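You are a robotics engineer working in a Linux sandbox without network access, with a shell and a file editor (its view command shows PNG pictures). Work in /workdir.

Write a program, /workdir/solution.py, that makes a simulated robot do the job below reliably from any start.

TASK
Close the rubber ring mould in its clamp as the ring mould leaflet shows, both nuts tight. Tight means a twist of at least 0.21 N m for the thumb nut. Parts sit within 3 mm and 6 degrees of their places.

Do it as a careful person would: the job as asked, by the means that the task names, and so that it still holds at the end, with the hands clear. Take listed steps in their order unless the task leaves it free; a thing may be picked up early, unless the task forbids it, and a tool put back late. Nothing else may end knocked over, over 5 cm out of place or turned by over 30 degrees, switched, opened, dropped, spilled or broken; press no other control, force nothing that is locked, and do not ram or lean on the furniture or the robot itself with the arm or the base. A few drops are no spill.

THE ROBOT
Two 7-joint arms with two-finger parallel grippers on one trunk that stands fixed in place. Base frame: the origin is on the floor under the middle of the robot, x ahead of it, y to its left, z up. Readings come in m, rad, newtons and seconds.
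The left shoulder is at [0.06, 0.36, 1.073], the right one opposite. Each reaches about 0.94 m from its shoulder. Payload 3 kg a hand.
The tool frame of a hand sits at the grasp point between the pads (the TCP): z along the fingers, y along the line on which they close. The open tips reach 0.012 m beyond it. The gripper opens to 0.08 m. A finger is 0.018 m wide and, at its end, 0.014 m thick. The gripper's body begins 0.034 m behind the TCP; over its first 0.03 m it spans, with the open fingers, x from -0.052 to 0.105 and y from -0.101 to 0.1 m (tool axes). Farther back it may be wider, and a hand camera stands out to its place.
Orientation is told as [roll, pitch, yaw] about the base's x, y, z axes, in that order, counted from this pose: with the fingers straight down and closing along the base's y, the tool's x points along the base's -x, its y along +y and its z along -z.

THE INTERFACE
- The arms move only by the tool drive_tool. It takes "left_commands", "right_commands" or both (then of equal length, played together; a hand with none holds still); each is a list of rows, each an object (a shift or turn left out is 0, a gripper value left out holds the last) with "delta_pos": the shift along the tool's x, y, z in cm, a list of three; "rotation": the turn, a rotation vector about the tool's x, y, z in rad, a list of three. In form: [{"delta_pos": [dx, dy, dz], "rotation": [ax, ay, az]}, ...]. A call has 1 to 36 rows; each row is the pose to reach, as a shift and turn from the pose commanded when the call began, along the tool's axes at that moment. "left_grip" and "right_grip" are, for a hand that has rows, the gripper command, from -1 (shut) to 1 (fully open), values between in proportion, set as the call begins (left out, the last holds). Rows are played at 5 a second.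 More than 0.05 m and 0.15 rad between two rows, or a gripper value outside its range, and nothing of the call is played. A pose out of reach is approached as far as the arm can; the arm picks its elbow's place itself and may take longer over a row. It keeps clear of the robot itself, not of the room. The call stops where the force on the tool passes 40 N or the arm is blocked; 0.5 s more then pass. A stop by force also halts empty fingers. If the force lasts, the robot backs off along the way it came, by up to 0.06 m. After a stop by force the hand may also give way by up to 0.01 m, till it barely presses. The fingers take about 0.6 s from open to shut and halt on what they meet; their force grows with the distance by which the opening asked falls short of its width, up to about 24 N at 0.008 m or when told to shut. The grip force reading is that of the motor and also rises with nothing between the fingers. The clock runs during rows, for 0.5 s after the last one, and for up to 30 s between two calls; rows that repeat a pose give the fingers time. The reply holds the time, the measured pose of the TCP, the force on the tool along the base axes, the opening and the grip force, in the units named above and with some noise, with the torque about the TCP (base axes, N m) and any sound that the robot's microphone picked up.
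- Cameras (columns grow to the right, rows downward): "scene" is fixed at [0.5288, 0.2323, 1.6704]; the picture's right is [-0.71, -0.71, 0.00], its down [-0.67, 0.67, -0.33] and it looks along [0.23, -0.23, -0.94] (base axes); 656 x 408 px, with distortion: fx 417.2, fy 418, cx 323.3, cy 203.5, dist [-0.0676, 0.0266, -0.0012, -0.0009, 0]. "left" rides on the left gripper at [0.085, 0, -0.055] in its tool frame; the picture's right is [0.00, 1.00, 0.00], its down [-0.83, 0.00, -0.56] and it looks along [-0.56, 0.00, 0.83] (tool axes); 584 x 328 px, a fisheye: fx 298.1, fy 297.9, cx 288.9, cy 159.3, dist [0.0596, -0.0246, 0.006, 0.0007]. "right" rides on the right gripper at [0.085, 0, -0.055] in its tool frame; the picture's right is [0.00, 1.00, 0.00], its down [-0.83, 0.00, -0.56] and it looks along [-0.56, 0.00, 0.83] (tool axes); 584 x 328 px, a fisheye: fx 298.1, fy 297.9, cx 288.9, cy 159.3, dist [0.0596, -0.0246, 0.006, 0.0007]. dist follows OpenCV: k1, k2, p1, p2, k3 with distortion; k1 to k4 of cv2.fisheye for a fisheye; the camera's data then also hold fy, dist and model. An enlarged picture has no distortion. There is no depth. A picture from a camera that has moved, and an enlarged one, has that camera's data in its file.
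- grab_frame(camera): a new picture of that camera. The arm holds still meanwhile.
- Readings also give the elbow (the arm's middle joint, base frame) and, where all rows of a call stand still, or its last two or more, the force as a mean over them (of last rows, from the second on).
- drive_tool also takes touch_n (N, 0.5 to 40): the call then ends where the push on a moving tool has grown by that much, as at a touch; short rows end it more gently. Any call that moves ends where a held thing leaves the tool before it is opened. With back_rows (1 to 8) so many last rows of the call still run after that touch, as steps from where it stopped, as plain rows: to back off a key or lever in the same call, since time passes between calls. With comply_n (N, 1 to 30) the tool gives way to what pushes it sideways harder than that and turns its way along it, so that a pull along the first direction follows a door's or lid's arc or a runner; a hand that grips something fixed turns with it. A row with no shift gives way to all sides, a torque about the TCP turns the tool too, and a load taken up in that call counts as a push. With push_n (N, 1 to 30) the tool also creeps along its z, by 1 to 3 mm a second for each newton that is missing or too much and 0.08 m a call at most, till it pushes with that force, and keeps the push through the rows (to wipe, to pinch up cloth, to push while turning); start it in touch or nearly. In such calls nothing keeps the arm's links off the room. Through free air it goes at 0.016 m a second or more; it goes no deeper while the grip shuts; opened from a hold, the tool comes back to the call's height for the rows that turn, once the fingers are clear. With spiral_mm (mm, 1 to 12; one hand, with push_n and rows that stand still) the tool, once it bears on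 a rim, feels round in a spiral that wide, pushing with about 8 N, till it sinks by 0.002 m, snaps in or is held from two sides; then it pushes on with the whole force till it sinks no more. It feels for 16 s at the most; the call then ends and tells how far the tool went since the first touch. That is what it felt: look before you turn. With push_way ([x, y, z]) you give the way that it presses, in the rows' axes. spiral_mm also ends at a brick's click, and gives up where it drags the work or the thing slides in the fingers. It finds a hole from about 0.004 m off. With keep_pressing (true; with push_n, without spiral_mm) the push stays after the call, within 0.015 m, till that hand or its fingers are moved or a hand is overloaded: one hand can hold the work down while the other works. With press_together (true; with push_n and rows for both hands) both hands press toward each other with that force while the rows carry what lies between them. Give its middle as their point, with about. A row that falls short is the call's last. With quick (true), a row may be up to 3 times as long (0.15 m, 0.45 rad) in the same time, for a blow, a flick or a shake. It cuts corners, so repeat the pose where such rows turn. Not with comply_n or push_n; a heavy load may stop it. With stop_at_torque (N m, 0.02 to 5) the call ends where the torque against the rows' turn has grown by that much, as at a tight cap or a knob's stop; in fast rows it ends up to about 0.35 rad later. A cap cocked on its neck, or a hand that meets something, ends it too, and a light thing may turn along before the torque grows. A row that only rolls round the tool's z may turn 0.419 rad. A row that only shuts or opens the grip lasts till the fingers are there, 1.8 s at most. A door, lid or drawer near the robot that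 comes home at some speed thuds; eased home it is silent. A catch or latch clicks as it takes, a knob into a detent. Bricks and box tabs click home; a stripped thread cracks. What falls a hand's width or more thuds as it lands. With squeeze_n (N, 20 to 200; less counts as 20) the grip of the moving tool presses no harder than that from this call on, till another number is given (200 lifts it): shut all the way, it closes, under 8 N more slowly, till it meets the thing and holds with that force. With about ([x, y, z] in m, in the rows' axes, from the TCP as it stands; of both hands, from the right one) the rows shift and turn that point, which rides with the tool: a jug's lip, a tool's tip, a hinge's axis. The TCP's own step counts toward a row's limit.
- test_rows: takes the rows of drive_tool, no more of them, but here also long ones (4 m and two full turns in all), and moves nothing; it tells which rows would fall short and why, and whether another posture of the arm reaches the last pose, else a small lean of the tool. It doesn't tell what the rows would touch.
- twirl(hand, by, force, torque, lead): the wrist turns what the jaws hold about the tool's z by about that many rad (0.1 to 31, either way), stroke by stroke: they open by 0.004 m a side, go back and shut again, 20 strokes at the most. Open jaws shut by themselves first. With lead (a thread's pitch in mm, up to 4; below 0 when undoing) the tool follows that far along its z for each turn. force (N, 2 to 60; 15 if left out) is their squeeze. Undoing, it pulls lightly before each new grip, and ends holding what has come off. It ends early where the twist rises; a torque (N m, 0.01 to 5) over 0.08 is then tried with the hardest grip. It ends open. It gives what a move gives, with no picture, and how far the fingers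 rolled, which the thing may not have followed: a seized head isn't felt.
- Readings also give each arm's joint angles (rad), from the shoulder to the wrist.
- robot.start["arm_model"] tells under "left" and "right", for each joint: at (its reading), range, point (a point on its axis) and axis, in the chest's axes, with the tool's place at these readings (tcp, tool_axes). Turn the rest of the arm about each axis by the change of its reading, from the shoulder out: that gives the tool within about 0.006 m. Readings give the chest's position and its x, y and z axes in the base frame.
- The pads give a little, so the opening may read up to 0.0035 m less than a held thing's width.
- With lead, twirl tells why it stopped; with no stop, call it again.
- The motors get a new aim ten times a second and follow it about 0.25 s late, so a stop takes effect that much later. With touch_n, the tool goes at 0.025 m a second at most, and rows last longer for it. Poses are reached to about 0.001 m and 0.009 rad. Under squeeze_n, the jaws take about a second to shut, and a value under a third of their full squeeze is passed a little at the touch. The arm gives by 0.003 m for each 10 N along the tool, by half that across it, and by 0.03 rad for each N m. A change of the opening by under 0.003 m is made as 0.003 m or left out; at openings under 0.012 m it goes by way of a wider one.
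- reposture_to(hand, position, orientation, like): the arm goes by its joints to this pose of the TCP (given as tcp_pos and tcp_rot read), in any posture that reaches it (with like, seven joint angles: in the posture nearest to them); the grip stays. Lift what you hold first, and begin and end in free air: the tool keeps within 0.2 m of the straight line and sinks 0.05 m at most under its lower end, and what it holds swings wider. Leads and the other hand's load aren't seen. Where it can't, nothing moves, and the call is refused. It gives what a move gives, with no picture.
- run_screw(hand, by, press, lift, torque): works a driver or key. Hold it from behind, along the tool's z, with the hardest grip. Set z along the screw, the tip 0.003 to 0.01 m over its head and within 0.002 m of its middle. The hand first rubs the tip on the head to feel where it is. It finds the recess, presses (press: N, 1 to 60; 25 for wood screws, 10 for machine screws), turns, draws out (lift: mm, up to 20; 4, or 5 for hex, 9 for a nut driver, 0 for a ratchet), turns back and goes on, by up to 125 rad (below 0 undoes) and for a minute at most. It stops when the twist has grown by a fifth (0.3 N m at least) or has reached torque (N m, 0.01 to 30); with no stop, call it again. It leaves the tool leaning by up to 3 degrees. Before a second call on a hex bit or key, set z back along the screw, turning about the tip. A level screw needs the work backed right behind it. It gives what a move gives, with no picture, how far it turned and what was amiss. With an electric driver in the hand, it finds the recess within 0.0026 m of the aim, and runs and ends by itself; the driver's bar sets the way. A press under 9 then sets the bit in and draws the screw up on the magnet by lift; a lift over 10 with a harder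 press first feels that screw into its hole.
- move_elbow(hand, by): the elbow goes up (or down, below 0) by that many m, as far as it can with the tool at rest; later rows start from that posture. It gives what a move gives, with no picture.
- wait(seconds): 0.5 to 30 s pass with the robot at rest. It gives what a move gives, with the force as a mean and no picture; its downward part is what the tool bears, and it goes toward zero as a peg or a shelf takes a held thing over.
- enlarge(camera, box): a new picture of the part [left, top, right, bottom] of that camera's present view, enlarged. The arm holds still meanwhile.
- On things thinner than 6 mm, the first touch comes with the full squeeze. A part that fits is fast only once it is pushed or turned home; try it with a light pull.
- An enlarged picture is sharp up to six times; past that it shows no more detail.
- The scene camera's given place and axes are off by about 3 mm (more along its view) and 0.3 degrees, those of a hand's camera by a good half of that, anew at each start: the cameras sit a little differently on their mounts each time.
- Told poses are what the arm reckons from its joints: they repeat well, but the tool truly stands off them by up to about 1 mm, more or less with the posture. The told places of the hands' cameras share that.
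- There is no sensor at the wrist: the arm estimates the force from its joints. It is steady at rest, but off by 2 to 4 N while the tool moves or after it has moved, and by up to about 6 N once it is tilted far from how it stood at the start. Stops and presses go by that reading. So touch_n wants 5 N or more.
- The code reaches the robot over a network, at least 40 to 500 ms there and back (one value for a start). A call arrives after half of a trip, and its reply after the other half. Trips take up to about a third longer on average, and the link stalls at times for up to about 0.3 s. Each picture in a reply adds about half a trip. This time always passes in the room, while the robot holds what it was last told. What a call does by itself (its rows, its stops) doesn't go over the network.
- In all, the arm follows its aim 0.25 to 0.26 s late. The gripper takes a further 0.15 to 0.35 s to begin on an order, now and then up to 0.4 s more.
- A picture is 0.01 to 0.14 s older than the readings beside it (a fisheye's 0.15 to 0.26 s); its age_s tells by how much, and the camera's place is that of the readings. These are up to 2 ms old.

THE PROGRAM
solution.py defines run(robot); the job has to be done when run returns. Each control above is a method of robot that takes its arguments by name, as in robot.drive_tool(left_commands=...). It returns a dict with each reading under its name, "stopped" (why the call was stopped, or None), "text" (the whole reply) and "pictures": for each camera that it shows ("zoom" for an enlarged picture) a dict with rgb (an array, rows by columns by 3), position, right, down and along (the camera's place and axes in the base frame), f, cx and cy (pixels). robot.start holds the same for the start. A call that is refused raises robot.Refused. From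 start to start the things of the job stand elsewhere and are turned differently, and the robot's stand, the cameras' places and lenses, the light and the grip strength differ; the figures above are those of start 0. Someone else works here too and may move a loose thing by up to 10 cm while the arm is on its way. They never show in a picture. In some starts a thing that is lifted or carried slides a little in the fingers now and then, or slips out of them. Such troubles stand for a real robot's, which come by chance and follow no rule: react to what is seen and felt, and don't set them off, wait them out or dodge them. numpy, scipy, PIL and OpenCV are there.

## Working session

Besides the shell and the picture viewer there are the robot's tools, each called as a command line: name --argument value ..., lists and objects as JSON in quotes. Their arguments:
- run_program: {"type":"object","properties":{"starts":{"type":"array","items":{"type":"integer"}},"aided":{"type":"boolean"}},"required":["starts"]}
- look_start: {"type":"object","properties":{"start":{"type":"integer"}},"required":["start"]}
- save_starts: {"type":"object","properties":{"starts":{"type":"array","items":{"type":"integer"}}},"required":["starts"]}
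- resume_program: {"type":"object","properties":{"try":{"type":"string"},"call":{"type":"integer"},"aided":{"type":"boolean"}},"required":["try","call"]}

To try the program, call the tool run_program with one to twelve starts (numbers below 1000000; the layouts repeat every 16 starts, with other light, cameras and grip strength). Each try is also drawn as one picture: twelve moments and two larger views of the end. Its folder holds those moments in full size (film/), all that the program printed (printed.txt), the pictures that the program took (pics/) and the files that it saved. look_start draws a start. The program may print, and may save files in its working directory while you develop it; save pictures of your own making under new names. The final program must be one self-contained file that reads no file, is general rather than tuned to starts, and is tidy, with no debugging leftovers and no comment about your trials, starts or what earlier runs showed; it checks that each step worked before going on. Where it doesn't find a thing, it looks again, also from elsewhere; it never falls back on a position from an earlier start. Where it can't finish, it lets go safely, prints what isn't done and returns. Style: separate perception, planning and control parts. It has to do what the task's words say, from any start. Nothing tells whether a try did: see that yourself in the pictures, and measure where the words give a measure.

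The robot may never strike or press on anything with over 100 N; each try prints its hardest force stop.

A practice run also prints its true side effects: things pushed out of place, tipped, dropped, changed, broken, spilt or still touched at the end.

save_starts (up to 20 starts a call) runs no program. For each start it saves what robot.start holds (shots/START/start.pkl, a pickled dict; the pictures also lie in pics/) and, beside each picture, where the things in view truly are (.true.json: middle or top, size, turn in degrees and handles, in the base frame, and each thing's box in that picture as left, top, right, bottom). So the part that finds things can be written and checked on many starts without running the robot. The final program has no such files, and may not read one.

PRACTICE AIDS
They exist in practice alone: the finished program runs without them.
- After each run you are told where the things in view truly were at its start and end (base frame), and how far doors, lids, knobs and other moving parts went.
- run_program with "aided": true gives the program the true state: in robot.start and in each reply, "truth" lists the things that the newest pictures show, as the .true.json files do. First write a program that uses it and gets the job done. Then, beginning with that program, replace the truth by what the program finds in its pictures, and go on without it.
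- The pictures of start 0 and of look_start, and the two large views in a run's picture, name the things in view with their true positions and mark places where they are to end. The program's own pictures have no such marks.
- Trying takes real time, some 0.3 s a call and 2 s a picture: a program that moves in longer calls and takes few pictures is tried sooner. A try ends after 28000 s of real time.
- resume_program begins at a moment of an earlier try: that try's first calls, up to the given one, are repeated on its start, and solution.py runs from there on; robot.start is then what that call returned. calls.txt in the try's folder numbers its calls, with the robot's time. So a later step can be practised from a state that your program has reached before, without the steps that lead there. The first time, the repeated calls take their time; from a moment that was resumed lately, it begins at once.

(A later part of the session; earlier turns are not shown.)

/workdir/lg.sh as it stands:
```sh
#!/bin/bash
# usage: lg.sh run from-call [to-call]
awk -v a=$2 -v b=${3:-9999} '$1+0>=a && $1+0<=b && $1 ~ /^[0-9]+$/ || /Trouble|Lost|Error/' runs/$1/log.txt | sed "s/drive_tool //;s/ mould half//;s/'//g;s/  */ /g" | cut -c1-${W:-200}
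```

```bash
cd /workdir; cat src/60_job.py
```

```text
class Job:
    """Carries the steps out, looking before and checking after each."""

    TROUBLES_ALLOWED, MOVES_ALLOWED, WRINGING_ROUNDS = 16, 24, 3
    STAND_OFF, SAFE_HEIGHT = 5 * MM, STUD_TOP + 15 * MM
    SEATED, FULLY_SEATED, NUT_PLAY, PAD_GIVE = 2.8 * MM, 1.2 * MM, 0.7 * MM, 1.2 * MM
    LIGHT_PUSH, DRAGGING_FORCE, FIRM_PUSH = 9.0, 18.0, 30.0
    RUNNING_TORQUE, SNUG_TORQUE, LEAST_TORQUE, FULL_TORQUE = 0.08, 0.2, 0.32, 0.45
    REST_POSTURE = (-0.41, -0.5, 0.0, 2.5, 0.0, 1.1, -0.41)
    SIDE_STEPS = ((0, 0), (0.9, 0), (-0.9, 0), (0, 1.3), (0, -1.3), (1.8, 0), (-1.8, 0))

    def __init__(self, robot):
        self.hands = {side: Hand(robot, side) for side in ("right", "left")}
        self.scene = Scene()
        self.planner = Planner(self.scene, {side: hand.reach for side, hand in self.hands.items()})
        self.working_side = self.picked_at = None
        self.calibrated = self.label_known = self.nuts_tight = False

    def terrain(self):
        return Terrain(self.scene)

    def park(self, hand):
        shoulder = hand.reach.shoulder
        rest = make_pose(shoulder + (0.32, 0.14 * np.sign(shoulder[1]), 0.0), FINGERS_DOWN)
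        free_air = rest[2, 3] - 0.12
        if hand.is_at(rest, 0.02):
            return
        try:
            self.fly(hand, rest)
        except FellShort:
            hand.rise(rest[2, 3] - hand.pose[2, 3])
        if hand.pose[2, 3] < free_air:
            hand.unwind(self.terrain())
            hand.rise(rest[2, 3] - hand.pose[2, 3])
        if hand.pose[2, 3] > free_air:
            hand.straighten(rest, self.REST_POSTURE)
        if not hand.is_at(rest, 0.02):
            raise FellShort(f"the {hand.side} arm does not get out of the way")

    def fly(self, hand, goal):
        if self.scene.clutter is None:
            hand.follow(hand.path_to(goal, 0.042), grip=1.0)
        else:
            hand.travel(goal, self.terrain(), FULL_OPENING)

    def take_hand(self, side):
        for other in self.hands.values():
            if other.side != side:
                self.park(other)
        self.working_side = side
        return self.hands[side]

    # ---- looking ----

    def look_from(self, side, tools, points=None):
        hand, views = self.take_hand(side), []
        for tool in tools:
            self.fly(hand, tool)
            views.append(hand.look(points))
        return views

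    def survey(self):
        """Look the table over with both hands, and again from elsewhere if something is not found."""
        views = []
        for hand in self.hands.values():
            if self.working_side:
                self.park(hand)
        for round_number in range(len(Viewpoints.SURVEY_ROUNDS)):
            for side, hand in self.hands.items():
                views += self.look_from(side, hand.viewpoints.survey(round_number, hand.reach.shoulder[2] + 0.097))
            missing = self.scene.survey(views)
            if not missing:
                return
        if self.scene.clamp in missing:
            raise Lost("the clamp was not found")

    def touch_table(self):
        """Feel how high the table is."""
        side, tool = self.planner.bare_spot()
        hand = self.take_hand(side)
        hand.travel(raised(tool, 24 * MM), self.terrain(), 0.02)
        touched = hand.feel_down(hand.pose, 48 * MM)
        self.scene.set_table(hand.pose[2, 3] - FINGER_TIP)
        hand.rise(HOVER)
        if not touched:
            raise Lost("the table is not as high as it looked")

    def calibrate(self, hand):
        """Find how the camera sits on the hand from views all round one part."""
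        scene, terrain = self.scene, self.terrain()
        rounds = {thing: hand.viewpoints.all_round(thing.position, 0.19, terrain) for thing in (scene.pink, scene.yellow, scene.plate)
                  if thing in scene.loose and thing.stands}
        thing = max(rounds, key=lambda thing: len(rounds[thing]) + 2 * min(hand.reach.slack(thing.pose @ grip_pose(PINK, 0)), 0.15), default=None)
        if thing is None or len(rounds[thing]) < 3:
            return
        hand.mount_error = np.eye(4)
        views = self.look_from(hand.side, rounds[thing], corners_of((thing.shape.solids, thing.pose)))
        others = scene.bodies_near(thing.position, [thing])
        resting = flat_pose(*thing.position[:2], scene.table, yaw_of(thing.pose))
        fits = [fit_mount(views, thing.shape, resting @ flat_pose(yaw=turn), others) for turn in look_alike_turns(thing.shape)]
        error, pose, support = max(fits, key=lambda fit: fit[2])
        if support < CLEAR_SUPPORT or np.linalg.norm(error[:3, 3]) > 7 * MM:
            raise Lost(f"the views of the {thing.name} do not agree")
        hand.mount_error = error
        thing.pose = flat_pose(*pose[:2, 3], scene.table, yaw_of(pose))

    def calibrate_cameras(self):
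        self.touch_table()
        for hand in sorted(self.hands.values(), key=lambda hand: hand.side != self.working_side):
            self.calibrate(hand)
        self.calibrated = True

    def bring_camera(self, target, normal=None):
        """Take the better placed camera to look at the target from the side of the normal; returns its hand, or None."""
        terrain = self.terrain()
        tools = {side: tool for side, hand in self.hands.items() if (tool := hand.viewpoints.facing(target, normal, terrain)) is not None}
        if not tools:
            return None
        side = max(tools, key=lambda side: self.hands[side].reach.slack(tools[side]) + 0.05 * (side == self.working_side))
        hand = self.take_hand(side)
        self.fly(hand, tools[side])
        return hand

    def look_at_stack(self, hand):
        view = hand.look(corners_of(*[(thing.shape.solids, thing.pose) for thing in self.scene.stack]))
        if self.scene.plate in self.scene.mounted and self.scene.update_plate(view):
            raise Lost("the plate has moved on its studs")
        if not self.scene.update_stack(view):
            raise Lost("the clamp is not where it was")
        return view

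    def look_for_brass(self, spot, suspect):
        """Look closely at a spot of the table; returns whether a brass part was found there."""
        hand = self.bring_camera(spot)
        surroundings = corners_of(([block(0.11, 0.11, 0.0, BUSH.height)], flat_pose(*spot[:2], self.scene.table)))
        return hand is not None and self.scene.identify(hand.look(surroundings), spot, suspect)

    def search_for(self, part):
        """Look from all sides at each spot where the part may be; returns whether it was found."""
        for spot in self.scene.likely_spots(part):
            terrain = self.terrain()
            rounds = {side: hand.viewpoints.all_round(spot, 0.24, terrain) for side, hand in self.hands.items()}
            side = max(rounds, key=lambda side: len(rounds[side]) - np.linalg.norm(spot - self.hands[side].reach.shoulder))
            if len(rounds[side]) > 1 and self.scene.find_astray(part, self.look_from(side, rounds[side]), spot):
                return True
        return False

    def look_closer(self):
        """Look where the survey cannot tell: in the place of the next part, at toppled brass, and for parts gone astray."""
        scene = self.scene
        thing, place = next((step for step in assembly_steps(scene) if step[0] not in scene.mounted), (None, None))
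        if thing and self.label_known and (hand := self.bring_camera(place.pose[:3, 3])):
            sighted = thing.pose
            if not scene.find_in_place(thing, place, self.look_at_stack(hand), self.SEATED):
                thing.pose = sighted
        for spot in next((scene.leads[part.shape] for part in scene.missing if part.shape.is_round), ()):
            for suspect in [part for part in scene.missing if part.shape.is_round][:1]:
                self.look_for_brass(spot, suspect)
        for part in scene.loose:
            if part.pose is None or part.lost_at is not None:
                self.search_for(part)

    def read_label(self):
        """Turn the clamp's frame so that the sprue comes to lie at the side with the label."""
        clamp, shares = self.scene.clamp, {}
        for side in (-1, 1):
            plain = any(share is not None and abs(share - 0.5) > 0.42 for share in shares.values())
            if not plain and (hand := self.bring_camera(transform(clamp.pose, (0, side * 0.03, 6 * MM)), side * clamp.pose[:3, 1])):
                shares[side] = self.scene.label_share(self.look_at_stack(hand), side)
        if all(share is None for share in shares.values()):
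            raise Lost("neither long side of the clamp could be seen")
        front, back = (0.55 if shares.get(side) is None else shares[side] for side in (-1, 1))
        if back > front:
            clamp.pose = clamp.pose @ flat_pose(yaw=np.pi)
        self.label_known = True

    def look_before_touching(self, hand, thing, tool, opening):
        """Hover over the tool pose and find the thing again; returns the tool pose to suit."""
        before, margin = thing.pose, 13 * MM if thing.shape.is_round else 4 * MM
        hand.travel(raised(tool, HOVER + (0.035 if thing is self.scene.clamp else 0.0)), self.terrain(), opening)
        if thing is self.scene.clamp:
            self.look_at_stack(hand)
        elif not self.scene.update_loose(thing, hand.look(corners_of((thing.shape.padded(margin), before)))):
            raise Lost(f"the {thing.name} is not where it was")
        if thing.pose is None or not is_near(thing.pose, before, 10 * MM, 0.3):
            raise Outdated(f"the {thing.name} lies otherwise than was planned for")
        return thing.pose @ inverse(before) @ tool

    # ---- handling ----

    def come_down(self, hand, thing, tool):
        """Lower the fingers beside the thing, feeling for anything in the way."""
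        height = max(thing.shape.height - (TIP_HEIGHTS[thing.shape] if thing.stands else 0.0), 6 * MM) + self.STAND_OFF
        way = unit(tool[2, 1] * tool[:3, 1] - UP)
        if hand.feel_down(shifted(tool, -height * way), height, way=way) and hand.pose[2, 3] - tool[2, 3] > 2 * MM:
            raise Lost(f"the fingers came down on something at the {thing.name}")

    def drag(self, drag):
        hand, thing = self.take_hand(drag.side), drag.thing
        self.come_down(hand, thing, self.look_before_touching(hand, thing, drag.start, drag.opening))
        hand.feel_down(hand.pose, np.linalg.norm(drag.shift) + FINGER_GAP, self.DRAGGING_FORCE, way=unit(drag.shift))
        hand.follow([shifted(hand.pose, -FINGER_GAP * unit(drag.shift))])
        hand.rise(HOVER)
        self.scene.put(thing, shifted(thing.pose, drag.shift))
        self.find_again(thing, lean_of(thing.pose) < 0.05)

    def pick(self, hand, move):
        thing = move.thing
        self.come_down(hand, thing, self.look_before_touching(hand, thing, thing.pose @ move.grip, opening_for(move.shape)))
        load_pose = inverse(move.grip)
        load_pose[[0, 2], 3] = (inverse(hand.pose) @ thing.pose)[[0, 2], 3]
        hand.grip(move.shape, load_pose)
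        self.scene.held, self.picked_at = thing, hand.pose

    def over(self, hand, place, height):
        """The tool's pose at which its load is so high above the place."""
        return raised(place.pose, height) @ inverse(hand.load_pose)

    def measure_load(self, hand, place):
        """Measure in one picture how the load sits in the fingers and where its place is."""
        solids = hand.load.padded(4 * MM)
        view = hand.look(corners_of((solids, hand.pose @ hand.load_pose), (solids, place.pose)))
        if not hand.refit_load(view, self.scene.bodies_near(place.pose[:3, 3])):
            raise Trouble(f"the {hand.load.name} has shifted in the fingers")
        if place.host and self.scene.mounted:
            self.scene.update_stack(view, IN_STACK, 2 * MM)

    def line_up(self, hand, place):
        """Bring the load above where it enters its place, with a look at the clamp on the way."""
        hand.rise(15 * MM)
        if place.host:
            terrain = self.terrain()
            hand.travel(hand.viewpoints.of_stack(self.scene, self.over(hand, place, 0.0), terrain, hand.skin, hand.blockers), terrain)
            self.look_at_stack(hand)
        hand.travel(self.over(hand, place, place.entry + 15 * MM), self.terrain())
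        if place.host or not hand.load.is_round:
            self.measure_load(hand, place)

    def gap_left(self, hand, place):
        return hand.load.gap_under(hand.pose @ hand.load_pose, place.pose)

    def is_home(self, hand, place):
        self.measure_load(hand, place)
        return self.gap_left(hand, place) < max(self.SEATED, place.loose_fit, place.push_fit)

    def pressed_home(self, hand, place, force, **options):
        hand.press(force, **options)
        return self.is_home(hand, place)

    def push_home(self, hand, place):
        """Lower the load into its place; where it catches, feel round for the way in or try a little to the side."""
        height = place.entry + self.STAND_OFF
        for shift in self.SIDE_STEPS:
            aside = replace(place, offset=place.offset @ flat_pose(*np.multiply(shift, MM)))
            hand.feel_down(self.over(hand, aside, height), height + (-1 * MM if place.loose_fit else 4 * MM))
            if place.host is None or (place.loose_fit and self.is_home(hand, place)) or self.pressed_home(hand, place, 12.0):
                return
            if not hand.load.soft and self.pressed_home(hand, place, 14.0, spiral_mm=3):
                return
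            if self.gap_left(hand, place) < place.entry - 1.2 * MM and self.pressed_home(hand, place, 22.0, wiggle=hand.load.soft * MM):
                return
            hand.rise(height + 6 * MM - self.gap_left(hand, place))
        raise Trouble(f"the {hand.load.name} does not go home")

    def hover_to_push(self, thing, spot):
        """Bring shut fingers above a spot of a mounted part; returns the hand and its pose with the tips on that spot."""
        side, tool = self.planner.push_at(thing, spot, self.working_side)
        hand = self.take_hand(side)
        hand.travel(raised(tool, HOVER), self.terrain(), 0.0)
        return hand, tool

    def press_from_above(self, thing, place, wiggle):
        """Push a part that stands in its seat fully home, drawing its top upright; returns the gap that is felt to be left."""
        top, wanted = (transform(pose, UP * thing.shape.height) for pose in (thing.pose, place.pose))
        hand, tool = self.hover_to_push(thing, np.append(top[:2], wanted[2]))
        hand.feel_down(raised(tool, place.push_fit + 3 * MM), place.push_fit + 16 * MM, self.FIRM_PUSH, 1 * MM)
        if hand.pose[2, 3] - tool[2, 3] + self.PAD_GIVE > self.FULLY_SEATED:
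            hand.press(self.FIRM_PUSH, wiggle, (wanted - top) * (1, 1, 0))
        gap = hand.pose[2, 3] - tool[2, 3] + self.PAD_GIVE
        hand.rise(HOVER)
        return gap

    def seat_firmly(self, thing, place):
        """Press the part in until it both feels and looks to be home."""
        for tolerance, wiggle in ((self.FULLY_SEATED, 1 * MM), (self.FULLY_SEATED, 2 * MM), (self.SEATED, 3 * MM)):
            felt_home = self.press_from_above(thing, place, wiggle) < tolerance
            self.check_in_place(thing, place, tolerance)
            if thing in self.scene.mounted:
                if felt_home:
                    return
                self.scene.mounted.remove(thing)

    def level_plate(self):
        """Push the plate, which has wedged on its studs, back down; where it hangs on, work it to and fro."""
        scene, plate = self.scene, self.scene.plate
        high_side = 25 * MM * np.clip(plate.pose[2, 0] / 0.05, -1, 1)
        hand, tool = self.hover_to_push(plate, transform(scene.plate_seat, (high_side, 0.0, PLATE_HEIGHT)))
        height = PLATE.gap_under(plate.pose, scene.plate_seat) + self.STAND_OFF
        hand.feel_down(raised(tool, height), height - 1 * MM, self.DRAGGING_FORCE, 1.5 * MM)
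        if hand.pose[2, 3] - tool[2, 3] > scene.PLATE_PLAY:
            hand.press(self.LIGHT_PUSH, 2.5 * MM, (scene.clamp.position - plate.position) * (1, 1, 0))
        hand.rise(HOVER)
        self.planner.note_failure(hand.side, [tool])
        plate.pose, self.nuts_tight = scene.plate_seat, False
        self.look_at_stack(hand)

    def let_go(self, hand, move, pose):
        hand.open_to(opening_for(move.shape))
        self.scene.put(move.thing, pose)
        self.scene.held = None
        hand.rise(HOVER)

    def slide(self, move):
        """Slide the clamp slowly along the table; it may lag behind the fingers, so all is looked over afterwards."""
        hand, clamp = self.take_hand(move.side), move.thing
        self.pick(hand, move)
        grip, hand.load = inverse(clamp.pose) @ hand.pose, None
        try:
            hand.follow([pose @ grip for pose in sweep(clamp.pose, move.place.pose, 1.3 * MM, 0.015)])
        finally:
            self.let_go(hand, move, levelled(hand.pose @ inverse(grip)))
        self.take_stock()

    def carry_out(self, move):
        hand, thing, place, was_level = self.take_hand(move.side), move.thing, move.place, lean_of(move.thing.pose) < 0.05
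        self.pick(hand, move)
        self.line_up(hand, place)
        self.push_home(hand, place)
        self.let_go(hand, move, place.pose)
        if place.push_fit:
            self.seat_firmly(thing, place)
        elif place.host:
            self.check_in_place(thing, place, self.SEATED)
        else:
            self.find_again(thing, was_level)

    def find_again(self, thing, was_level):
        """Look for a thing that was left on the table, if it may have rolled or settled."""
        found = self.look_for_brass(thing.position, thing) if thing.shape.is_round else was_level
        if not (found or self.search_for(thing)):
            raise Lost(f"the {thing.name} is not where it was left")

    def check_in_place(self, thing, place, tolerance):
        """Make sure that a part has stayed in its place, if need be from a second viewpoint."""
        hand = self.hands[self.working_side]
        if not self.scene.find_in_place(thing, place, self.look_at_stack(hand), tolerance):
            hand = self.bring_camera(place.pose[:3, 3]) or hand
            if not self.scene.find_in_place(thing, place, self.look_at_stack(hand), tolerance):
                raise Lost(f"the {thing.name} has not stayed in its place")

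    # ---- the nuts ----

    def look_at_nut(self, nut):
        """Hover over a nut on its stud and measure it; returns the hand that is to turn it."""
        side, tool = self.planner.nut_grip(nut, self.working_side)
        hand = self.take_hand(side)
        hand.travel(raised(tool, HOVER), self.terrain(), NUT.width + 4 * FINGER_GAP)
        if not self.scene.update_nut(nut, self.look_at_stack(hand)):
            self.scene.mounted.remove(nut)
            raise Lost("a nut is not on its stud")
        return hand

    def turn_nut(self, hand, nut, travel, torque):
        """Turn the nut down by the travel at the most; returns whether the twist rose to the torque."""
        yaw = yaw_of(nut.pose) + np.pi / 12
        yaw += np.round(wrapped(yaw_of(hand.pose @ make_pose(axes=FINGERS_DOWN)) - yaw) / NUT.period) * NUT.period
        self.come_down(hand, nut, flat_pose(*nut.position) @ grip_pose(NUT, yaw))
        height = hand.pose[2, 3]
        rose = hand.twirl(2 * np.pi * travel / THREAD_PITCH, torque)
        nut.pose = raised(nut.pose, min(max(hand.pose[2, 3] - height, -self.scene.play_under(nut)), 0.0))
        hand.rise(HOVER)
        return rose

    def run_down(self, nut):
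        """Run the nut down to just above the plate, which it would tip if it bore on it alone; returns the hand over it."""
        for _ in range(4):
            hand = self.look_at_nut(nut)
            if self.scene.play_under(nut) < 2 * self.NUT_PLAY:
                return hand
            self.turn_nut(hand, nut, self.scene.play_under(nut) - self.NUT_PLAY, self.RUNNING_TORQUE)
        raise Trouble("a nut does not run down")

    def tighten(self, nut, torque):
        """Turn the nut until its twist reaches the torque or, where the fingers slip first, one that is still ample."""
        for asked in (torque, *[self.LEAST_TORQUE] * 3):
            hand = self.look_at_nut(nut)
            if self.turn_nut(hand, nut, max(self.scene.play_under(nut), 0.0) + self.NUT_PLAY, min(asked, torque)):
                return
        raise Trouble("a nut does not come tight")

    def wring(self, nut):
        """Turn the nut on, past any rough spot, until the hardest grip slips round it."""
        for _ in range(4):
            hand = self.look_at_nut(nut)
            tool, angle = self.planner.wringing_stroke(hand.side, nut)
            hand.travel(raised(tool, HOVER), self.terrain())
            self.come_down(hand, nut, tool)
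            slipped = hand.wring(angle)
            hand.rise(HOVER)
            if slipped:
                return
        raise Trouble("a nut does not come tight")

    def fasten(self):
        """Run both nuts down, tighten them by turns so that the plate stays level, and try the twist of each."""
        first, second = self.scene.nuts
        self.run_down(second)
        hand = self.run_down(first)
        self.turn_nut(hand, first, self.scene.play_under(first) + 0.2 * MM, self.RUNNING_TORQUE)
        self.tighten(second, self.SNUG_TORQUE)
        for nut in (second, first) * self.WRINGING_ROUNDS:
            self.wring(nut)
        for nut in (second, first):
            self.tighten(nut, self.FULL_TORQUE)
        self.look_at_nut(first)
        if max(map(self.scene.play_under, self.scene.nuts)) > 2 * self.NUT_PLAY:
            raise Trouble("a nut has jammed above the plate")
        self.nuts_tight = True

    # ---- the whole job ----

    def rise_clear(self, hand):
        hand.rise(max(self.scene.table + self.SAFE_HEIGHT + FINGER_TIP - hand.pose[2, 3], 0.0) + (30 * MM if hand.load else 5 * MM))

    def put_back(self, hand):
        """Take the load back to where it was picked up, high enough to pass over anything."""
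        self.rise_clear(hand)
        hand.travel(raised(self.picked_at, HOVER + 25 * MM), self.terrain())
        hand.feel_down(hand.pose, HOVER + 35 * MM)

    def get_clear(self, put_back=True):
        """Put down what is held, and lift the open hands above all things."""
        for hand in self.hands.values():
            if hand.load and put_back:
                self.put_back(hand)
            if hand.load or (self.scene.table and hand.pose[2, 3] < self.scene.table + self.SAFE_HEIGHT + FINGER_TIP):
                hand.open_to(min(hand.opening + 2 * FINGER_GAP, FULL_OPENING))
                self.rise_clear(hand)
        self.scene.held = None

    def take_stock(self):
        self.get_clear()
        self.survey()
        if not self.calibrated:
            self.calibrate_cameras()
        self.look_closer()

    def make_move(self, move):
        tools = move.tools
        try:
            (self.drag if isinstance(move, Drag) else self.slide if move.slides else self.carry_out)(move)
        except Outdated as change:
            print(f"Planning anew: {change}.")
        except Trouble:
            self.planner.note_failure(move.side, tools)
            move.thing.lost_at = self.hands[move.side].pose[:3, 3]
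            raise

    def assemble(self):
        for _ in range(self.MOVES_ALLOWED):
            if self.scene.plate_is_wedged:
                self.level_plate()
            if all(nut in self.scene.mounted for nut in self.scene.nuts) and not self.nuts_tight:
                self.fasten()
            if not self.left_to_do():
                return
            move = self.planner.clamp_move()
            if move is None and not self.label_known:
                self.read_label()
            self.make_move(move or self.planner.next_move())

    def withdraw(self):
        """Leave the table with empty hands."""
        for _ in range(3):
            with self.surviving():
                self.get_clear()
                for hand in self.hands.values():
                    self.park(hand)
                return
        for hand in self.hands.values():
            if hand.load:
                with self.surviving():
                    hand.feel_down(hand.pose, hand.pose[2, 3] - self.scene.table)
                    self.get_clear(put_back=False)

    @contextmanager
    def surviving(self):
        """Whatever goes wrong inside is reported, and the program goes on so as to get the hands clear."""
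        try:
            yield
        except Exception as trouble:
            print(f"Set back: {trouble}.")

    def left_to_do(self):
        steps = [f"the {part.name} is not in its place" for part in self.scene.parts if part not in self.scene.mounted]
        return steps + ([] if self.nuts_tight else ["the nuts are not tight"])

    def run(self):
        for _ in range(self.TROUBLES_ALLOWED):
            if self.left_to_do():
                with self.surviving():
                    self.take_stock()
                    self.assemble()
        self.withdraw()
        print(f"Not done: {'; '.join(self.left_to_do())}." if self.left_to_do() else "The mould is closed and both nuts are tight.")


def run(robot):
    Job(robot).run()
```

```bash
cd /workdir; cat src/38_scene.py; ls runs | grep 079
```

```text
@dataclass(eq=False)
class Thing:
    """A thing on the table. It was last left or closely seen at known_at; a move of it went wrong with the hand at lost_at."""

    shape: Shape
    pose: np.ndarray = None
    known_at: np.ndarray = None
    lost_at: np.ndarray = None

    @property
    def name(self):
        return self.shape.name

    @property
    def position(self):
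        return self.pose[:3, 3]

    @property
    def middle(self):
        return transform(self.pose, UP * self.shape.height / 2)

    @property
    def stands(self):
        return self.pose is not None and is_upright(self.pose)

    @property
    def lies(self):
        return abs(self.pose[2, 2]) < 0.5

    @property
    def heading(self):
        return heading_of(self.pose[:3, 2]) if self.lies else yaw_of(self.pose)

    def gap_to(self, point):
        """How far the point lies outside the thing, as seen from above."""
        hull = cv2.convexHull((corners_of((self.shape.solids, self.pose))[:, :2] / MM).astype(np.float32))
        return -MM * cv2.pointPolygonTest(hull, tuple(map(float, point[:2] / MM)), True)


def nearest_equivalent(shape, pose, former):
    """Of the poses that look the same, the one that is turned least from the former."""
    if former is None or shape.is_round:
        return pose
    turn = yaw_of(inverse(pose) @ former)
    return pose @ flat_pose(yaw=turn - wrapped(turn, shape.period))


def explains(things, shape, spot, margin):
    """Whether one of the things lies at the spot and has the shape's colour."""
    return any(thing.shape.colour == shape.colour and thing.gap_to(spot) < margin for thing in things)


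def best_assignment(things, found):
    """For each thing a sighting of its shape or None, no two at one place, with the greatest merit in all."""
    def merit(choice):
        chosen = [sighting for sighting in choice if sighting]
        if any(np.linalg.norm(a[2][:2, 3] - b[2][:2, 3]) < 0.45 * (a[1].width + b[1].width)
               for a, b in itertools.combinations(chosen, 2)):
            return -1.0
        return sum(sighting[0] for sighting in chosen)

    options = [[None] + [sighting for sighting in found if sighting[1] is thing.shape] for thing in things]
    return max(itertools.product(*options), key=merit)


class Scene:
    """What is known of the table and of the things on it."""

    LOW_CLUTTER, TALL_CLUTTER, CLUTTER_SLOPE = 24 * MM, 0.28, 2.8
    PLAIN_MERIT, SEARCH_REACH, PLATE_PLAY = 0.58, 0.1, 2.6 * MM

    def __init__(self):
        self.clamp, self.yellow, self.stout, self.slim, self.pink, self.plate, self.bush = map(
            Thing, (CLAMP, YELLOW, STOUT, SLIM, PINK, PLATE, BUSH))
        self.nuts = [Thing(NUT), Thing(NUT)]
        self.parts = [self.yellow, self.stout, self.slim, self.pink, self.plate, *self.nuts, self.bush]
        self.mounted, self.held = [], None
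        self.table = self.clutter = self.bare = None
        self.leads = {}

    @property
    def stack(self):
        return [self.clamp] + self.mounted

    @property
    def loose(self):
        return [part for part in self.parts if part not in self.mounted and part is not self.held]

    @property
    def missing(self):
        return [part for part in self.loose if part.pose is None]

    @property
    def plate_seat(self):
        """The pose of the mounted plate when it is right down."""
        return flat_pose(*self.plate.middle[:2], self.clamp.position[2] + PLATE_TOP - PLATE_HEIGHT, yaw_of(self.plate.pose))

    @property
    def plate_is_wedged(self):
        return self.plate in self.mounted and self.plate.position[2] - self.plate_seat[2, 3] > self.PLATE_PLAY

    def known(self, without=()):
        absent = [*without, *self.carried_with(self.held)]
        return [thing for thing in [self.clamp] + self.parts if thing.pose is not None and thing not in absent]

    def bodies(self, without=()):
        return [(thing.shape.solids, thing.pose) for thing in self.known(without)]

    def bodies_near(self, point, without=()):
        return [body for body in self.bodies(without) if np.linalg.norm(body[1][:2, 3] - point[:2]) < 0.2]

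    def stack_shape(self):
        back = inverse(self.clamp.pose) if self.mounted else None
        return replace(CLAMP, riders=tuple((part.shape, back @ part.pose) for part in self.mounted))

    def move_stack(self, pose):
        for part in self.mounted:
            part.pose = pose @ inverse(self.clamp.pose) @ part.pose
        self.clamp.pose = pose

    def carried_with(self, thing):
        return self.stack if thing is self.clamp else [thing]

    def put(self, thing, pose):
        if thing is self.clamp:
            self.move_stack(pose)
        thing.pose, thing.known_at = pose, pose[:3, 3]

    @contextmanager
    def supposing(self):
        """Undo, on leaving, whatever was moved or mounted meanwhile."""
        poses, mounted = {thing: thing.pose for thing in [self.clamp] + self.parts}, list(self.mounted)
        yield
        self.mounted = mounted
        for thing, pose in poses.items():
            thing.pose = pose

    def set_table(self, z):
        for thing in [self.clamp] + self.parts:
            if thing.pose is not None:
                thing.pose = raised(thing.pose, z - self.table)
        self.table = z

    def measure_table(self, views):
        self.table = table_height(views)
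        heights = [fit_pose(views, shape, max(found, key=lambda sighting: sighting[0])[2], ANY_HEIGHT, reach=4 * MM)[0][2, 3]
                   for shape in (YELLOW, PINK, PLATE) if (found := sightings(views, shape, self.table, True))]
        self.table = float(np.median(heights)) if heights else self.table

    def find_stack(self, views):
        """Find the clamp, with all that is mounted in it, wherever it stands in the views."""
        shape = self.stack_shape()
        shape.period = 2 * np.pi if self.mounted else np.pi
        found = [sighting for colours in (["steel"], ["steel", "gold", "pink", "black"])
                 for sighting in sightings(views, shape, self.table, True, colours=colours)]
        if found:
            self.move_stack(nearest_equivalent(CLAMP, max(found, key=lambda sighting: sighting[0])[2], self.clamp.pose))
        return bool(found)

    def survey(self, views):
        """Find all things anew; returns those that the views do not show."""
        if self.table is None:
            self.measure_table(views)
        bare = np.fmax.reduce([view.from_above(view.colours["table"], self.table) for view in views]) > 0.5
        top = table_top(bare)
        open_ground = top & ~wide_parts(~bare)
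        placed = list(self.stack) if self.find_stack(views) else []
        missing = [] if placed else [self.clamp]
        for group in ([PLATE], [YELLOW], [PINK], [NUT], [STOUT, SLIM, BUSH]):
            things = [thing for thing in self.loose if thing.shape in group]
            others = [(thing.shape.solids, thing.pose) for thing in placed]
            found = [sighting for shape in {thing.shape for thing in things}
                     for sighting in sightings(views, shape, self.table, open_ground | (shape.width > NUT.width), others)
                     if (shape.is_round or sighting[0] > self.PLAIN_MERIT) and not explains(placed, shape, sighting[2][:3, 3], 3 * MM)]
            for thing, sighting in zip(things, best_assignment(things, found)):
                thing.pose = sighting[2] if sighting else None
                (placed if sighting else missing).append(thing)
        self.map_clutter(views, top)
        for shape in {part.shape for part in self.loose} if missing else ():
            matches = [] if shape.is_round else outline_matches(views, shape, self.table, open_ground, [shape.colour])
            specks = [] if shape.width > NUT.width else specks_of(views, shape.colour, self.table, open_ground)
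            spots = [pose[:3, 3] for pose, _ in matches] + specks
            self.leads[shape] = [spot for spot in spots if not explains(placed, shape, spot, 6 * MM)]
        return missing

    def map_clutter(self, views, top):
        """Heights for all else on the table: small things count as low, wide ones as leaning sheets."""
        layers = [view.from_above(np.where(view.shadow_of(self.bodies(), 5 * MM) & ~view.colours["table"], np.nan,
                                           ~view.colours["table"]), self.table) for view in views]
        seen = np.isfinite(np.fmax.reduce([view.from_above(view.unblocked, self.table) for view in views]))
        strange = ndimage.binary_opening((np.fmin.reduce(layers) > 0.5) | ~seen, iterations=2)
        strange_on_top = ndimage.binary_opening(strange & top, iterations=3)
        sheets = Grid.depth_inside(~wide_parts(strange_on_top)) < 0.03
        slope = np.minimum(self.CLUTTER_SLOPE * Grid.depth_inside(strange), self.TALL_CLUTTER)
        self.clutter = (strange_on_top * np.maximum(self.LOW_CLUTTER, slope * sheets)).astype(np.float32)
        self.bare = top & ~strange

    def identify(self, view, spot, suspect):
        """Find which brass part is near the spot and how it lies; the suspect takes that part's former pose."""
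        others = self.bodies_near(spot, [suspect])
        fits = [] if suspect.pose is None else [(suspect, fit_resting([view], suspect.shape, suspect.pose, ON_TABLE, others))]
        fits += [(thing, fit) for thing in self.loose if thing.shape.is_round
                 for fit in close_sightings(view, thing.shape, np.append(spot[:2], self.table), others)]
        merits = [((thing, pose), support * (1 if brass_top_agrees([view], thing.shape, pose) else 0.6))
                  for thing, (pose, support) in fits if share_shown(view, thing.shape, pose, others) > 0.25]
        if not merits or (best := likeliest(merits))[1] < CLEAR_SUPPORT:
            return False
        thing, pose = best[0]
        suspect.pose = thing.pose
        self.pick_out(thing, pose)
        return True

    def pick_out(self, thing, pose):
        """What passed for clutter turns out to be the thing."""
        self.put(thing, pose)
        Grid.paint(self.clutter, corners_of((thing.shape.padded(8 * MM), pose)), 0.0)

    def likely_spots(self, thing):
        """Where to look for a part that has gone astray, the likeliest spot first and none twice."""
        sighted = None if thing.pose is None else thing.position
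        spots = []
        for spot in (sighted, thing.lost_at, thing.known_at, self.clamp.position, *self.leads.get(thing.shape, [])):
            if spot is not None and all(np.linalg.norm(spot[:2] - other[:2]) > 0.4 * self.SEARCH_REACH for other in spots):
                spots.append(np.append(spot[:2], self.table + self.LOW_CLUTTER))
        return spots[:6]

    def find_astray(self, thing, views, spot):
        """Look around the spot for a part that may lean on something or lie on it; returns whether it was found."""
        extent = np.array([self.SEARCH_REACH, self.SEARCH_REACH, 0.0])
        seeds = np.append(spot[:2], self.table) + np.random.default_rng(0).uniform(-extent, extent + UP * 0.085, (60000, 3))
        seeds = seeds[np.argsort(np.linalg.norm(seeds - spot, axis=1))]
        seeds = seeds[self.clutter[Grid.cells(seeds)] < 2 * self.LOW_CLUTTER]
        things = [other for other in self.known([thing]) if np.linalg.norm(other.position - spot) < 0.3]
        pose, support = fit_any_pose(views, thing.shape, things, seeds, self.table)
        if support > PLAIN_SUPPORT:
            self.pick_out(thing, pose)
        return support > PLAIN_SUPPORT

    def update_loose(self, thing, view):
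        """Fit a loose thing close to where it was; returns whether the view could be made sense of."""
        others = self.bodies_near(thing.position, [thing])
        pose, support = fit = fit_any_way_round(view, thing.shape, thing.pose, others)
        if thing.shape.is_round and (support <= FULL_SUPPORT or not brass_top_agrees([view], thing.shape, pose)):
            return self.identify(view, thing.position, thing)
        pose, support = level_or_cocked(view, thing.shape, fit, others)
        if support > CLEAR_SUPPORT:
            thing.pose = nearest_equivalent(thing.shape, pose, thing.pose)
        return support > CLEAR_SUPPORT

    def find_in_place(self, thing, place, view, tolerance):
        """Look for a part in or just above its place, and count it as mounted if it sits home; returns whether it is there."""
        thing.pose, others = place.pose, self.bodies_near(place.pose[:3, 3], [thing])
        if thing.shape is NUT:
            found = seated = self.update_nut(thing, view)
        else:
            fits = [fit_resting([view], thing.shape, raised(place.pose, gap), IN_SEAT, others, 2 * MM)
                    for gap in np.arange(0, place.entry + 1 * MM, 2.5 * MM)]
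            pose, support = level_or_cocked(view, thing.shape, likeliest(fits), others)
            gap = thing.shape.gap_under(pose, place.pose)
            found, seated = support > PLAIN_SUPPORT, gap < max(tolerance, place.loose_fit)
            thing.pose = place.pose if gap < tolerance else pose
        if found and seated:
            self.mounted.append(thing)
        return found

    def update_stack(self, view, leeway=ON_TABLE, reach=4 * MM):
        """Fit the clamp and what is mounted close to where they were; returns whether the view bears them out."""
        others = self.bodies_near(self.clamp.position, self.stack)
        pose, support = fit_pose([view], self.stack_shape(), self.clamp.pose, leeway, others, levelled(self.clamp.pose), reach)
        if support < FAIR_SUPPORT:
            return False
        self.move_stack(pose)
        for thing in self.stack:
            others = self.bodies_near(thing.position, [thing])
            level = thing.shape is not NUT and not (thing is self.plate and self.plate_is_wedged)
            if self.mounted and level and share_shown(view, thing.shape, thing.pose, others) > 0.25:
                pose, support = fit_resting([view], thing.shape, levelled(thing.pose), IN_STACK, others, 1.5 * MM)
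                if support > (FAIR_SUPPORT if is_near(pose, thing.pose, 2 * MM, 0.035) else PLAIN_SUPPORT):
                    thing.pose = pose
        return True

    def update_plate(self, view):
        """Until the nuts hold it the plate may ride up and wedge on its studs; returns whether it has risen or sunk."""
        plate, seat, others = self.plate, self.plate_seat, self.bodies_near(self.plate.position, [self.plate])
        pose, support = fit_resting([view], PLATE, plate.pose, ON_TABLE, others)
        if support > PLAIN_SUPPORT and abs(pose[2, 3] - plate.position[2]) < self.PLATE_PLAY:
            return False
        guesses = [seat @ make_pose(UP * (front + back) / 2, rotation(np.array([0.0, (back - front) / np.ptp(STUDS), 0.0])))
                   for front, back in itertools.product(np.arange(0, 25, 4) * MM, repeat=2)]
        pose, support = max((fit_resting([view], PLATE, guess, COCKED, others) for guess in guesses), key=lambda fit: fit[1])
        moved = support > FULL_SUPPORT and abs(pose[2, 3] - plate.position[2]) > self.PLATE_PLAY
        if moved:
            plate.pose = pose
        return moved

    def update_nut(self, nut, view):
        """Find how high a nut stands on its stud; returns whether the view bears it out."""
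        stud = min((transform(self.clamp.pose, (*stud, 0.0)) for stud in STUDS), key=lambda foot: np.linalg.norm(foot - nut.position))
        others = self.bodies_near(nut.position, [nut])
        fits = [fit_pose([view], NUT, flat_pose(*stud + UP * height, yaw), ON_STUD, others)
                for height in np.linspace(PLATE_TOP, THREAD_START, 4) for yaw in look_alike_turns(NUT)]
        pose, support = max(fits, key=lambda fit: fit[1])
        if support > FAIR_SUPPORT:
            nut.pose = pose
        return support > FAIR_SUPPORT

    def play_under(self, nut):
        """The gap between a nut and the plate."""
        return nut.position[2] - self.plate.position[2] - PLATE_HEIGHT

    def label_share(self, view, side):
        """How much of one long side of the clamp shows paper, where bare steel mirrors the table; None if hidden."""
        points = transform(self.clamp.pose, [(x * MM, side * 45.3 * MM, z * MM) for x in range(-40, 41, 2) for z in (4, 5.5, 7)])
        points = points[view.clear_of(points, self.bodies_near(self.clamp.position, [self.clamp]))]
        if len(points) < 50:
            return None
        return 1 - float(view.sample(view.project(points), view.colours["table"].astype(np.float32)).mean())
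079_start14
079_start18
079_start22
079_start23
079_start24
079_start27
079_start29
079_start3
```

```bash
cd /workdir; cat runs/079_start27/printed.txt | tail -40; W=230 ./lg.sh 079_start27 215 265
```

```text
93 Set back: the part slipped out of the fingers.
146 Set back: the part slipped out of the fingers.
229 Set back: the part slipped out of the fingers.
258 Set back: the clamp is not where it was.
284 Set back: the clamp is not where it was.
313 Set back: the clamp is not where it was.
340 Set back: the clamp is not where it was.
340 EXC KeyboardInterrupt('stuck')
215 457 r n=1 {right_grip: 0.45} p=[683. -18.6 783.7] F=[-0.4 0.4 0.3] Mz=-0.02 w=58.2/0 j3=0.50 j7=-0.62 ez=1.19 | 
216 459 r n=8 {} p=[683.6 -19.3 826.9] F=[ 0.4 0.4 -1.3] Mz=-0.18 w=58.2/0 j3=0.53 j7=-0.64 ez=1.22 | 
217 459 fit clamp v1 sup=0.84 d=[ 0.2 0.3 -0.1] r=[ 0. -0. 0.1] err=[-0.1 -0.1 0.7] 0.3
217 459 fit clamp v1 sup=0.84 d=[-0. 0. 0.] r=[-0. -0. -0.] err=[-0.1 -0.1 0.7] 0.3
217 459 fit pink v1 sup=1.00 d=[ 0. 0.3 -0.1] r=[-0. 0. -0.1] err=[0.2 0.4 0.7] 0.0
217 459 fit pink v1 sup=1.00 d=[ 0. 0.3 -2.6] r=[-0. 0. -0.1] err=[0.2 0.4 0.7] 0.0
217 459 fit pink v1 sup=1.00 d=[ 0. 0.3 -5.1] r=[-0. 0. -0.1] err=[0.2 0.4 0.7] 0.0
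217 459 fit pink v1 sup=1.00 d=[ 0. 0.3 -7.6] r=[-0. 0. -0.1] err=[0.2 0.4 0.7] 0.0
217 459 fit pink v1 sup=0.07 d=[ 0.1 0.4 -0.8] r=[-0. 0. -0.1] err=[ 0.2 0.5 10.1] 0.0
217 459 fit pink v1 sup=0.13 d=[0.1 0.9 2.5] r=[-0. 0. -0.1] err=[ 0.2 1. 15.8] 0.0
217 459 fit pink v1 sup=0.14 d=[-0.6 0.2 1.4] r=[-0. -0. -0.1] err=[-0.5 0.3 17.2] 0.1
217 459 INPLACE pink True mounted=True [(-0.1, 0, 1.0), (-0.1, 0, 1.0), (16.4, 0, 0.14)]
217 459 carry_out pressure plate right cost=0.0 host=clamp tilt=[0.0, 0.0]
218 462 r n=9 {right_grip: 0.5} p=[500.1 20.7 798.8] F=[0.3 0.4 0.2] Mz=-0.03 w=61.2/0 j3=0.61 j7=-0.67 ez=1.28 | 
219 462 fit pressure plate v1 sup=1.00 d=[0.6 0.9 0.4] r=[-0. -0. 0.1] err=[ 0. -0.3 0.7] 0.3
220 465 r n=7 {} p=[500.8 20.5 765.6] F=[ 0. 0.5 -0.2] Mz=-0.18 w=61.2/0 j3=0.57 j7=-0.64 ez=1.26 | 
221 466 r n=4 {touch_n: 7.0} p=[501. 21.3 754.6] F=[ 0. 1.3 -0.9] Mz=0.03 w=61.2/0 j3=0.55 j7=-0.63 ez=1.25 | 
222 468 r n=1 {right_grip: -1.0} p=[500.9 21.2 754.8] F=[-0.1 1.3 -0.9] Mz=0.00 w=51.9/29 j3=0.55 j7=-0.63 ez=1.25 | 
222 468 line_up 
223 469 r n=4 {} p=[501.4 21. 769.8] F=[-2.4 -0.2 -3.2] Mz=-0.06 w=51.9/29 j3=0.58 j7=-0.65 ez=1.26 | 
224 472 r n=9 {} p=[573.7 -1.5 879.5] F=[-1.9 0.9 -2.2] Mz=-0.07 w=51.9/29 j3=0.62 j7=-0.51 ez=1.30 | 
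225 472 fit clamp v1 sup=0.92 d=[-0.1 -0.3 0.5] r=[-0. 0. 0.1] err=[-0.2 -0.4 1.3] 0.4
225 472 fit clamp v1 sup=0.87 d=[ 0.1 -0.1 -0.1] r=[-0. -0. -0.] err=[-0.1 -0.5 1.2] 0.4
225 472 fit pink v1 sup=1.00 d=[ 0. 0.4 -0. ] r=[-0. -0. -0.2] err=[0.1 0.2 1.3] 0.1
226 474 r n=8 {} p=[683.2 -18.8 841.5] F=[-1.7 0.9 -2. ] Mz=0.13 w=51.9/29 j3=0.52 j7=-0.65 ez=1.23 | 
227 474 fit pressure plate v1 sup=0.97 d=[ 0.1 0.2 -0.2] r=[ 0.1 -0.1 -0.2] err=[ 0.2 -0.1 0.4] 0.0
227 474 fit clamp v1 sup=1.00 d=[ 0. 0.2 -0.2] r=[ 0. 0. -0.1] err=[-0. -0.3 1. ] 0.3
227 474 MEAS slid=[ 0.1 0.2 -0.2] off=[ 0.3 -0.7 42.4] r=[ 0.2 -0.4 -0.3]
227 474 push_home 
228 476 r n=3 {} p=[682.7 -17.6 832.6] F=[-0.7 0.5 -2.4] Mz=0.08 w=51.9/29 j3=0.52 j7=-0.65 ez=1.22 | 
229 477 r n=11 {touch_n: 7.0} p=[682.5 -18. 818.8] F=[-2. 0.9 -0.7] Mz=0.04 w=21.0/0 j3=0.51 j7=-0.65 ez=1.21 | stopped in row 5 (right hand): the held thing left the tool; the commanded pose is now the measured one
229 477 PRINT Set back: the part slipped out of the fingers.
230 479 r n=1 {right_grip: -0.28} p=[682.4 -18. 818.6] F=[-1.7 0.7 -1. ] Mz=0.04 w=29.1/0 j3=0.51 j7=-0.65 ez=1.21 | 
231 480 r n=4 {} p=[682.2 -18. 844.2] F=[-0.7 1.9 -0.8] Mz=0.05 w=29.1/0 j3=0.52 j7=-0.66 ez=1.23 | 
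232 484 r n=19 {right_grip: 1.0} p=[ 380.5 -499.9 1073.2] F=[-0.6 0.8 -1.6] Mz=-0.15 w=80.1/0 j3=0.19 j7=-0.52 ez=1.37 | 
233 488 r n=13 {right_grip: 1.0} p=[ 518.3 -160.5 1086.8] F=[-1.9 0.7 0.3] Mz=0.15 w=80.1/0 j3=0.73 j7=0.40 ez=1.38 | 
235 490 r n=9 {right_grip: 1.0} p=[ 695.3 -160.3 1081.1] F=[-0.9 -0.9 0.2] Mz=-0.08 w=80.1/0 j3=0.65 j7=0.46 ez=1.27 | 
237 494 r n=16 {right_grip: 1.0} p=[ 380.3 -500.4 1072.9] F=[-0.6 2. -0.8] Mz=-0.09 w=80.1/0 j3=0.26 j7=-0.56 ez=1.37 | 
238 496 reposture_to r n=0 {hand: right, position: [0.3799, -0.4999, 1.073], orientation: [0.0, 0.0, 0.0], like: [-0.41, -0.5, 0.0, 2.5, 0.0, 1.1, -0.41]} p=[ 379.7 -499.9 1073. ] F=[-0.6 1.4 -1.1] Mz=0.04 w=80.1/0 j3=0.12 j7=-0.4
239 499 l n=13 {left_grip: 1.0} p=[ 519.2 160.4 1088.6] F=[-0.9 0.2 0.2] Mz=-0.10 w=80.1/0 j3=0.36 j7=0.35 ez=1.37 | 
241 501 l n=9 {left_grip: 1.0} p=[ 696.4 160.4 1082.1] F=[-0.2 0.5 -0.1] Mz=0.21 w=80.1/0 j3=0.30 j7=0.36 ez=1.28 | 
242 501 survey -> [pressure plate]
243 512 l n=16 {left_grip: 1.0} p=[ 378.3 499.4 1073.6] F=[-0.3 -0.6 -0.3] Mz=-0.08 w=80.1/0 j3=-0.06 j7=-0.38 ez=1.38 | 
244 516 r n=18 {right_grip: 1.0} p=[ 715.5 -41.4 1055.7] F=[-0.9 -0.1 -1. ] Mz=-0.07 w=80.1/0 j3=0.55 j7=0.60 ez=1.27 | 
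246 520 r n=12 {right_grip: 1.0} p=[ 586.7 -340.2 1088. ] F=[-0.8 0.9 -1.2] Mz=0.10 w=80.1/0 j3=0.51 j7=0.11 ez=1.36 | 
248 523 r n=13 {right_grip: 1.0} p=[ 558.9 27.2 1083.5] F=[-0.4 0.1 -0.2] Mz=-0.13 w=80.1/0 j3=0.72 j7=0.34 ez=1.30 | 
250 528 r n=18 {right_grip: 1.0} p=[ 379.5 -499.4 1072.2] F=[-0.1 3.2 -0.7] Mz=-0.22 w=80.1/0 j3=0.12 j7=-0.49 ez=1.38 | 
251 532 l n=18 {left_grip: 1.0} p=[ 714.3 39.7 1055.7] F=[-0.2 -1.1 -0.3] Mz=-0.06 w=80.1/0 j3=0.38 j7=0.56 ez=1.27 | 
253 535 l n=12 {left_grip: 1.0} p=[ 589.6 340.5 1088.1] F=[-1. 0.1 -1.9] Mz=0.00 w=80.1/0 j3=0.27 j7=0.07 ez=1.36 | 
255 538 l n=13 {left_grip: 1.0} p=[ 559.9 -28. 1084.9] F=[ 0.8 -0.9 -0.3] Mz=-0.20 w=80.1/0 j3=0.55 j7=0.29 ez=1.30 | 
256 538 survey -> [pressure plate]
257 553 l n=9 {left_grip: 1.0} p=[645.2 3. 899.2] F=[-0.7 1.1 -0.7] Mz=-0.18 w=80.1/0 j3=0.48 j7=0.23 ez=1.29 | 
258 553 fit clamp v1 sup=0.37 d=[0.3 0.7 0.1] r=[-0. -0. 0.2] err=[ 0. -0.7 0.3] 0.2
258 553 PRINT Set back: the clamp is not where it was.
259 558 l n=19 {left_grip: 1.0} p=[ 377.8 499.1 1073.4] F=[-0.7 -0.3 -1. ] Mz=-0.14 w=80.1/0 j3=0.07 j7=-0.46 ez=1.38 | 
260 561 r n=13 {right_grip: 1.0} p=[ 517.9 -160. 1086.5] F=[-1.4 0.7 -0.7] Mz=-0.07 w=80.1/0 j3=0.66 j7=0.39 ez=1.37 | 
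262 564 r n=9 {right_grip: 1.0} p=[ 695.1 -160.3 1081.2] F=[-1.2 1.1 -0.7] Mz=0.08 w=80.1/0 j3=0.55 j7=0.43 ez=1.28 | 
264 568 r n=16 {right_grip: 1.0} p=[ 379.5 -499.5 1071.1] F=[-0.3 1.2 0. ] Mz=-0.01 w=80.1/0 j3=0.17 j7=-0.52 ez=1.37 | 
265 571 l n=13 {left_grip: 1.0} p=[ 520.6 160.2 1088.8] F=[-1.6 0.4 -0.8] Mz=0.05 w=80.1/0 j3=0.59 j7=0.38 ez=1.37 | 
```

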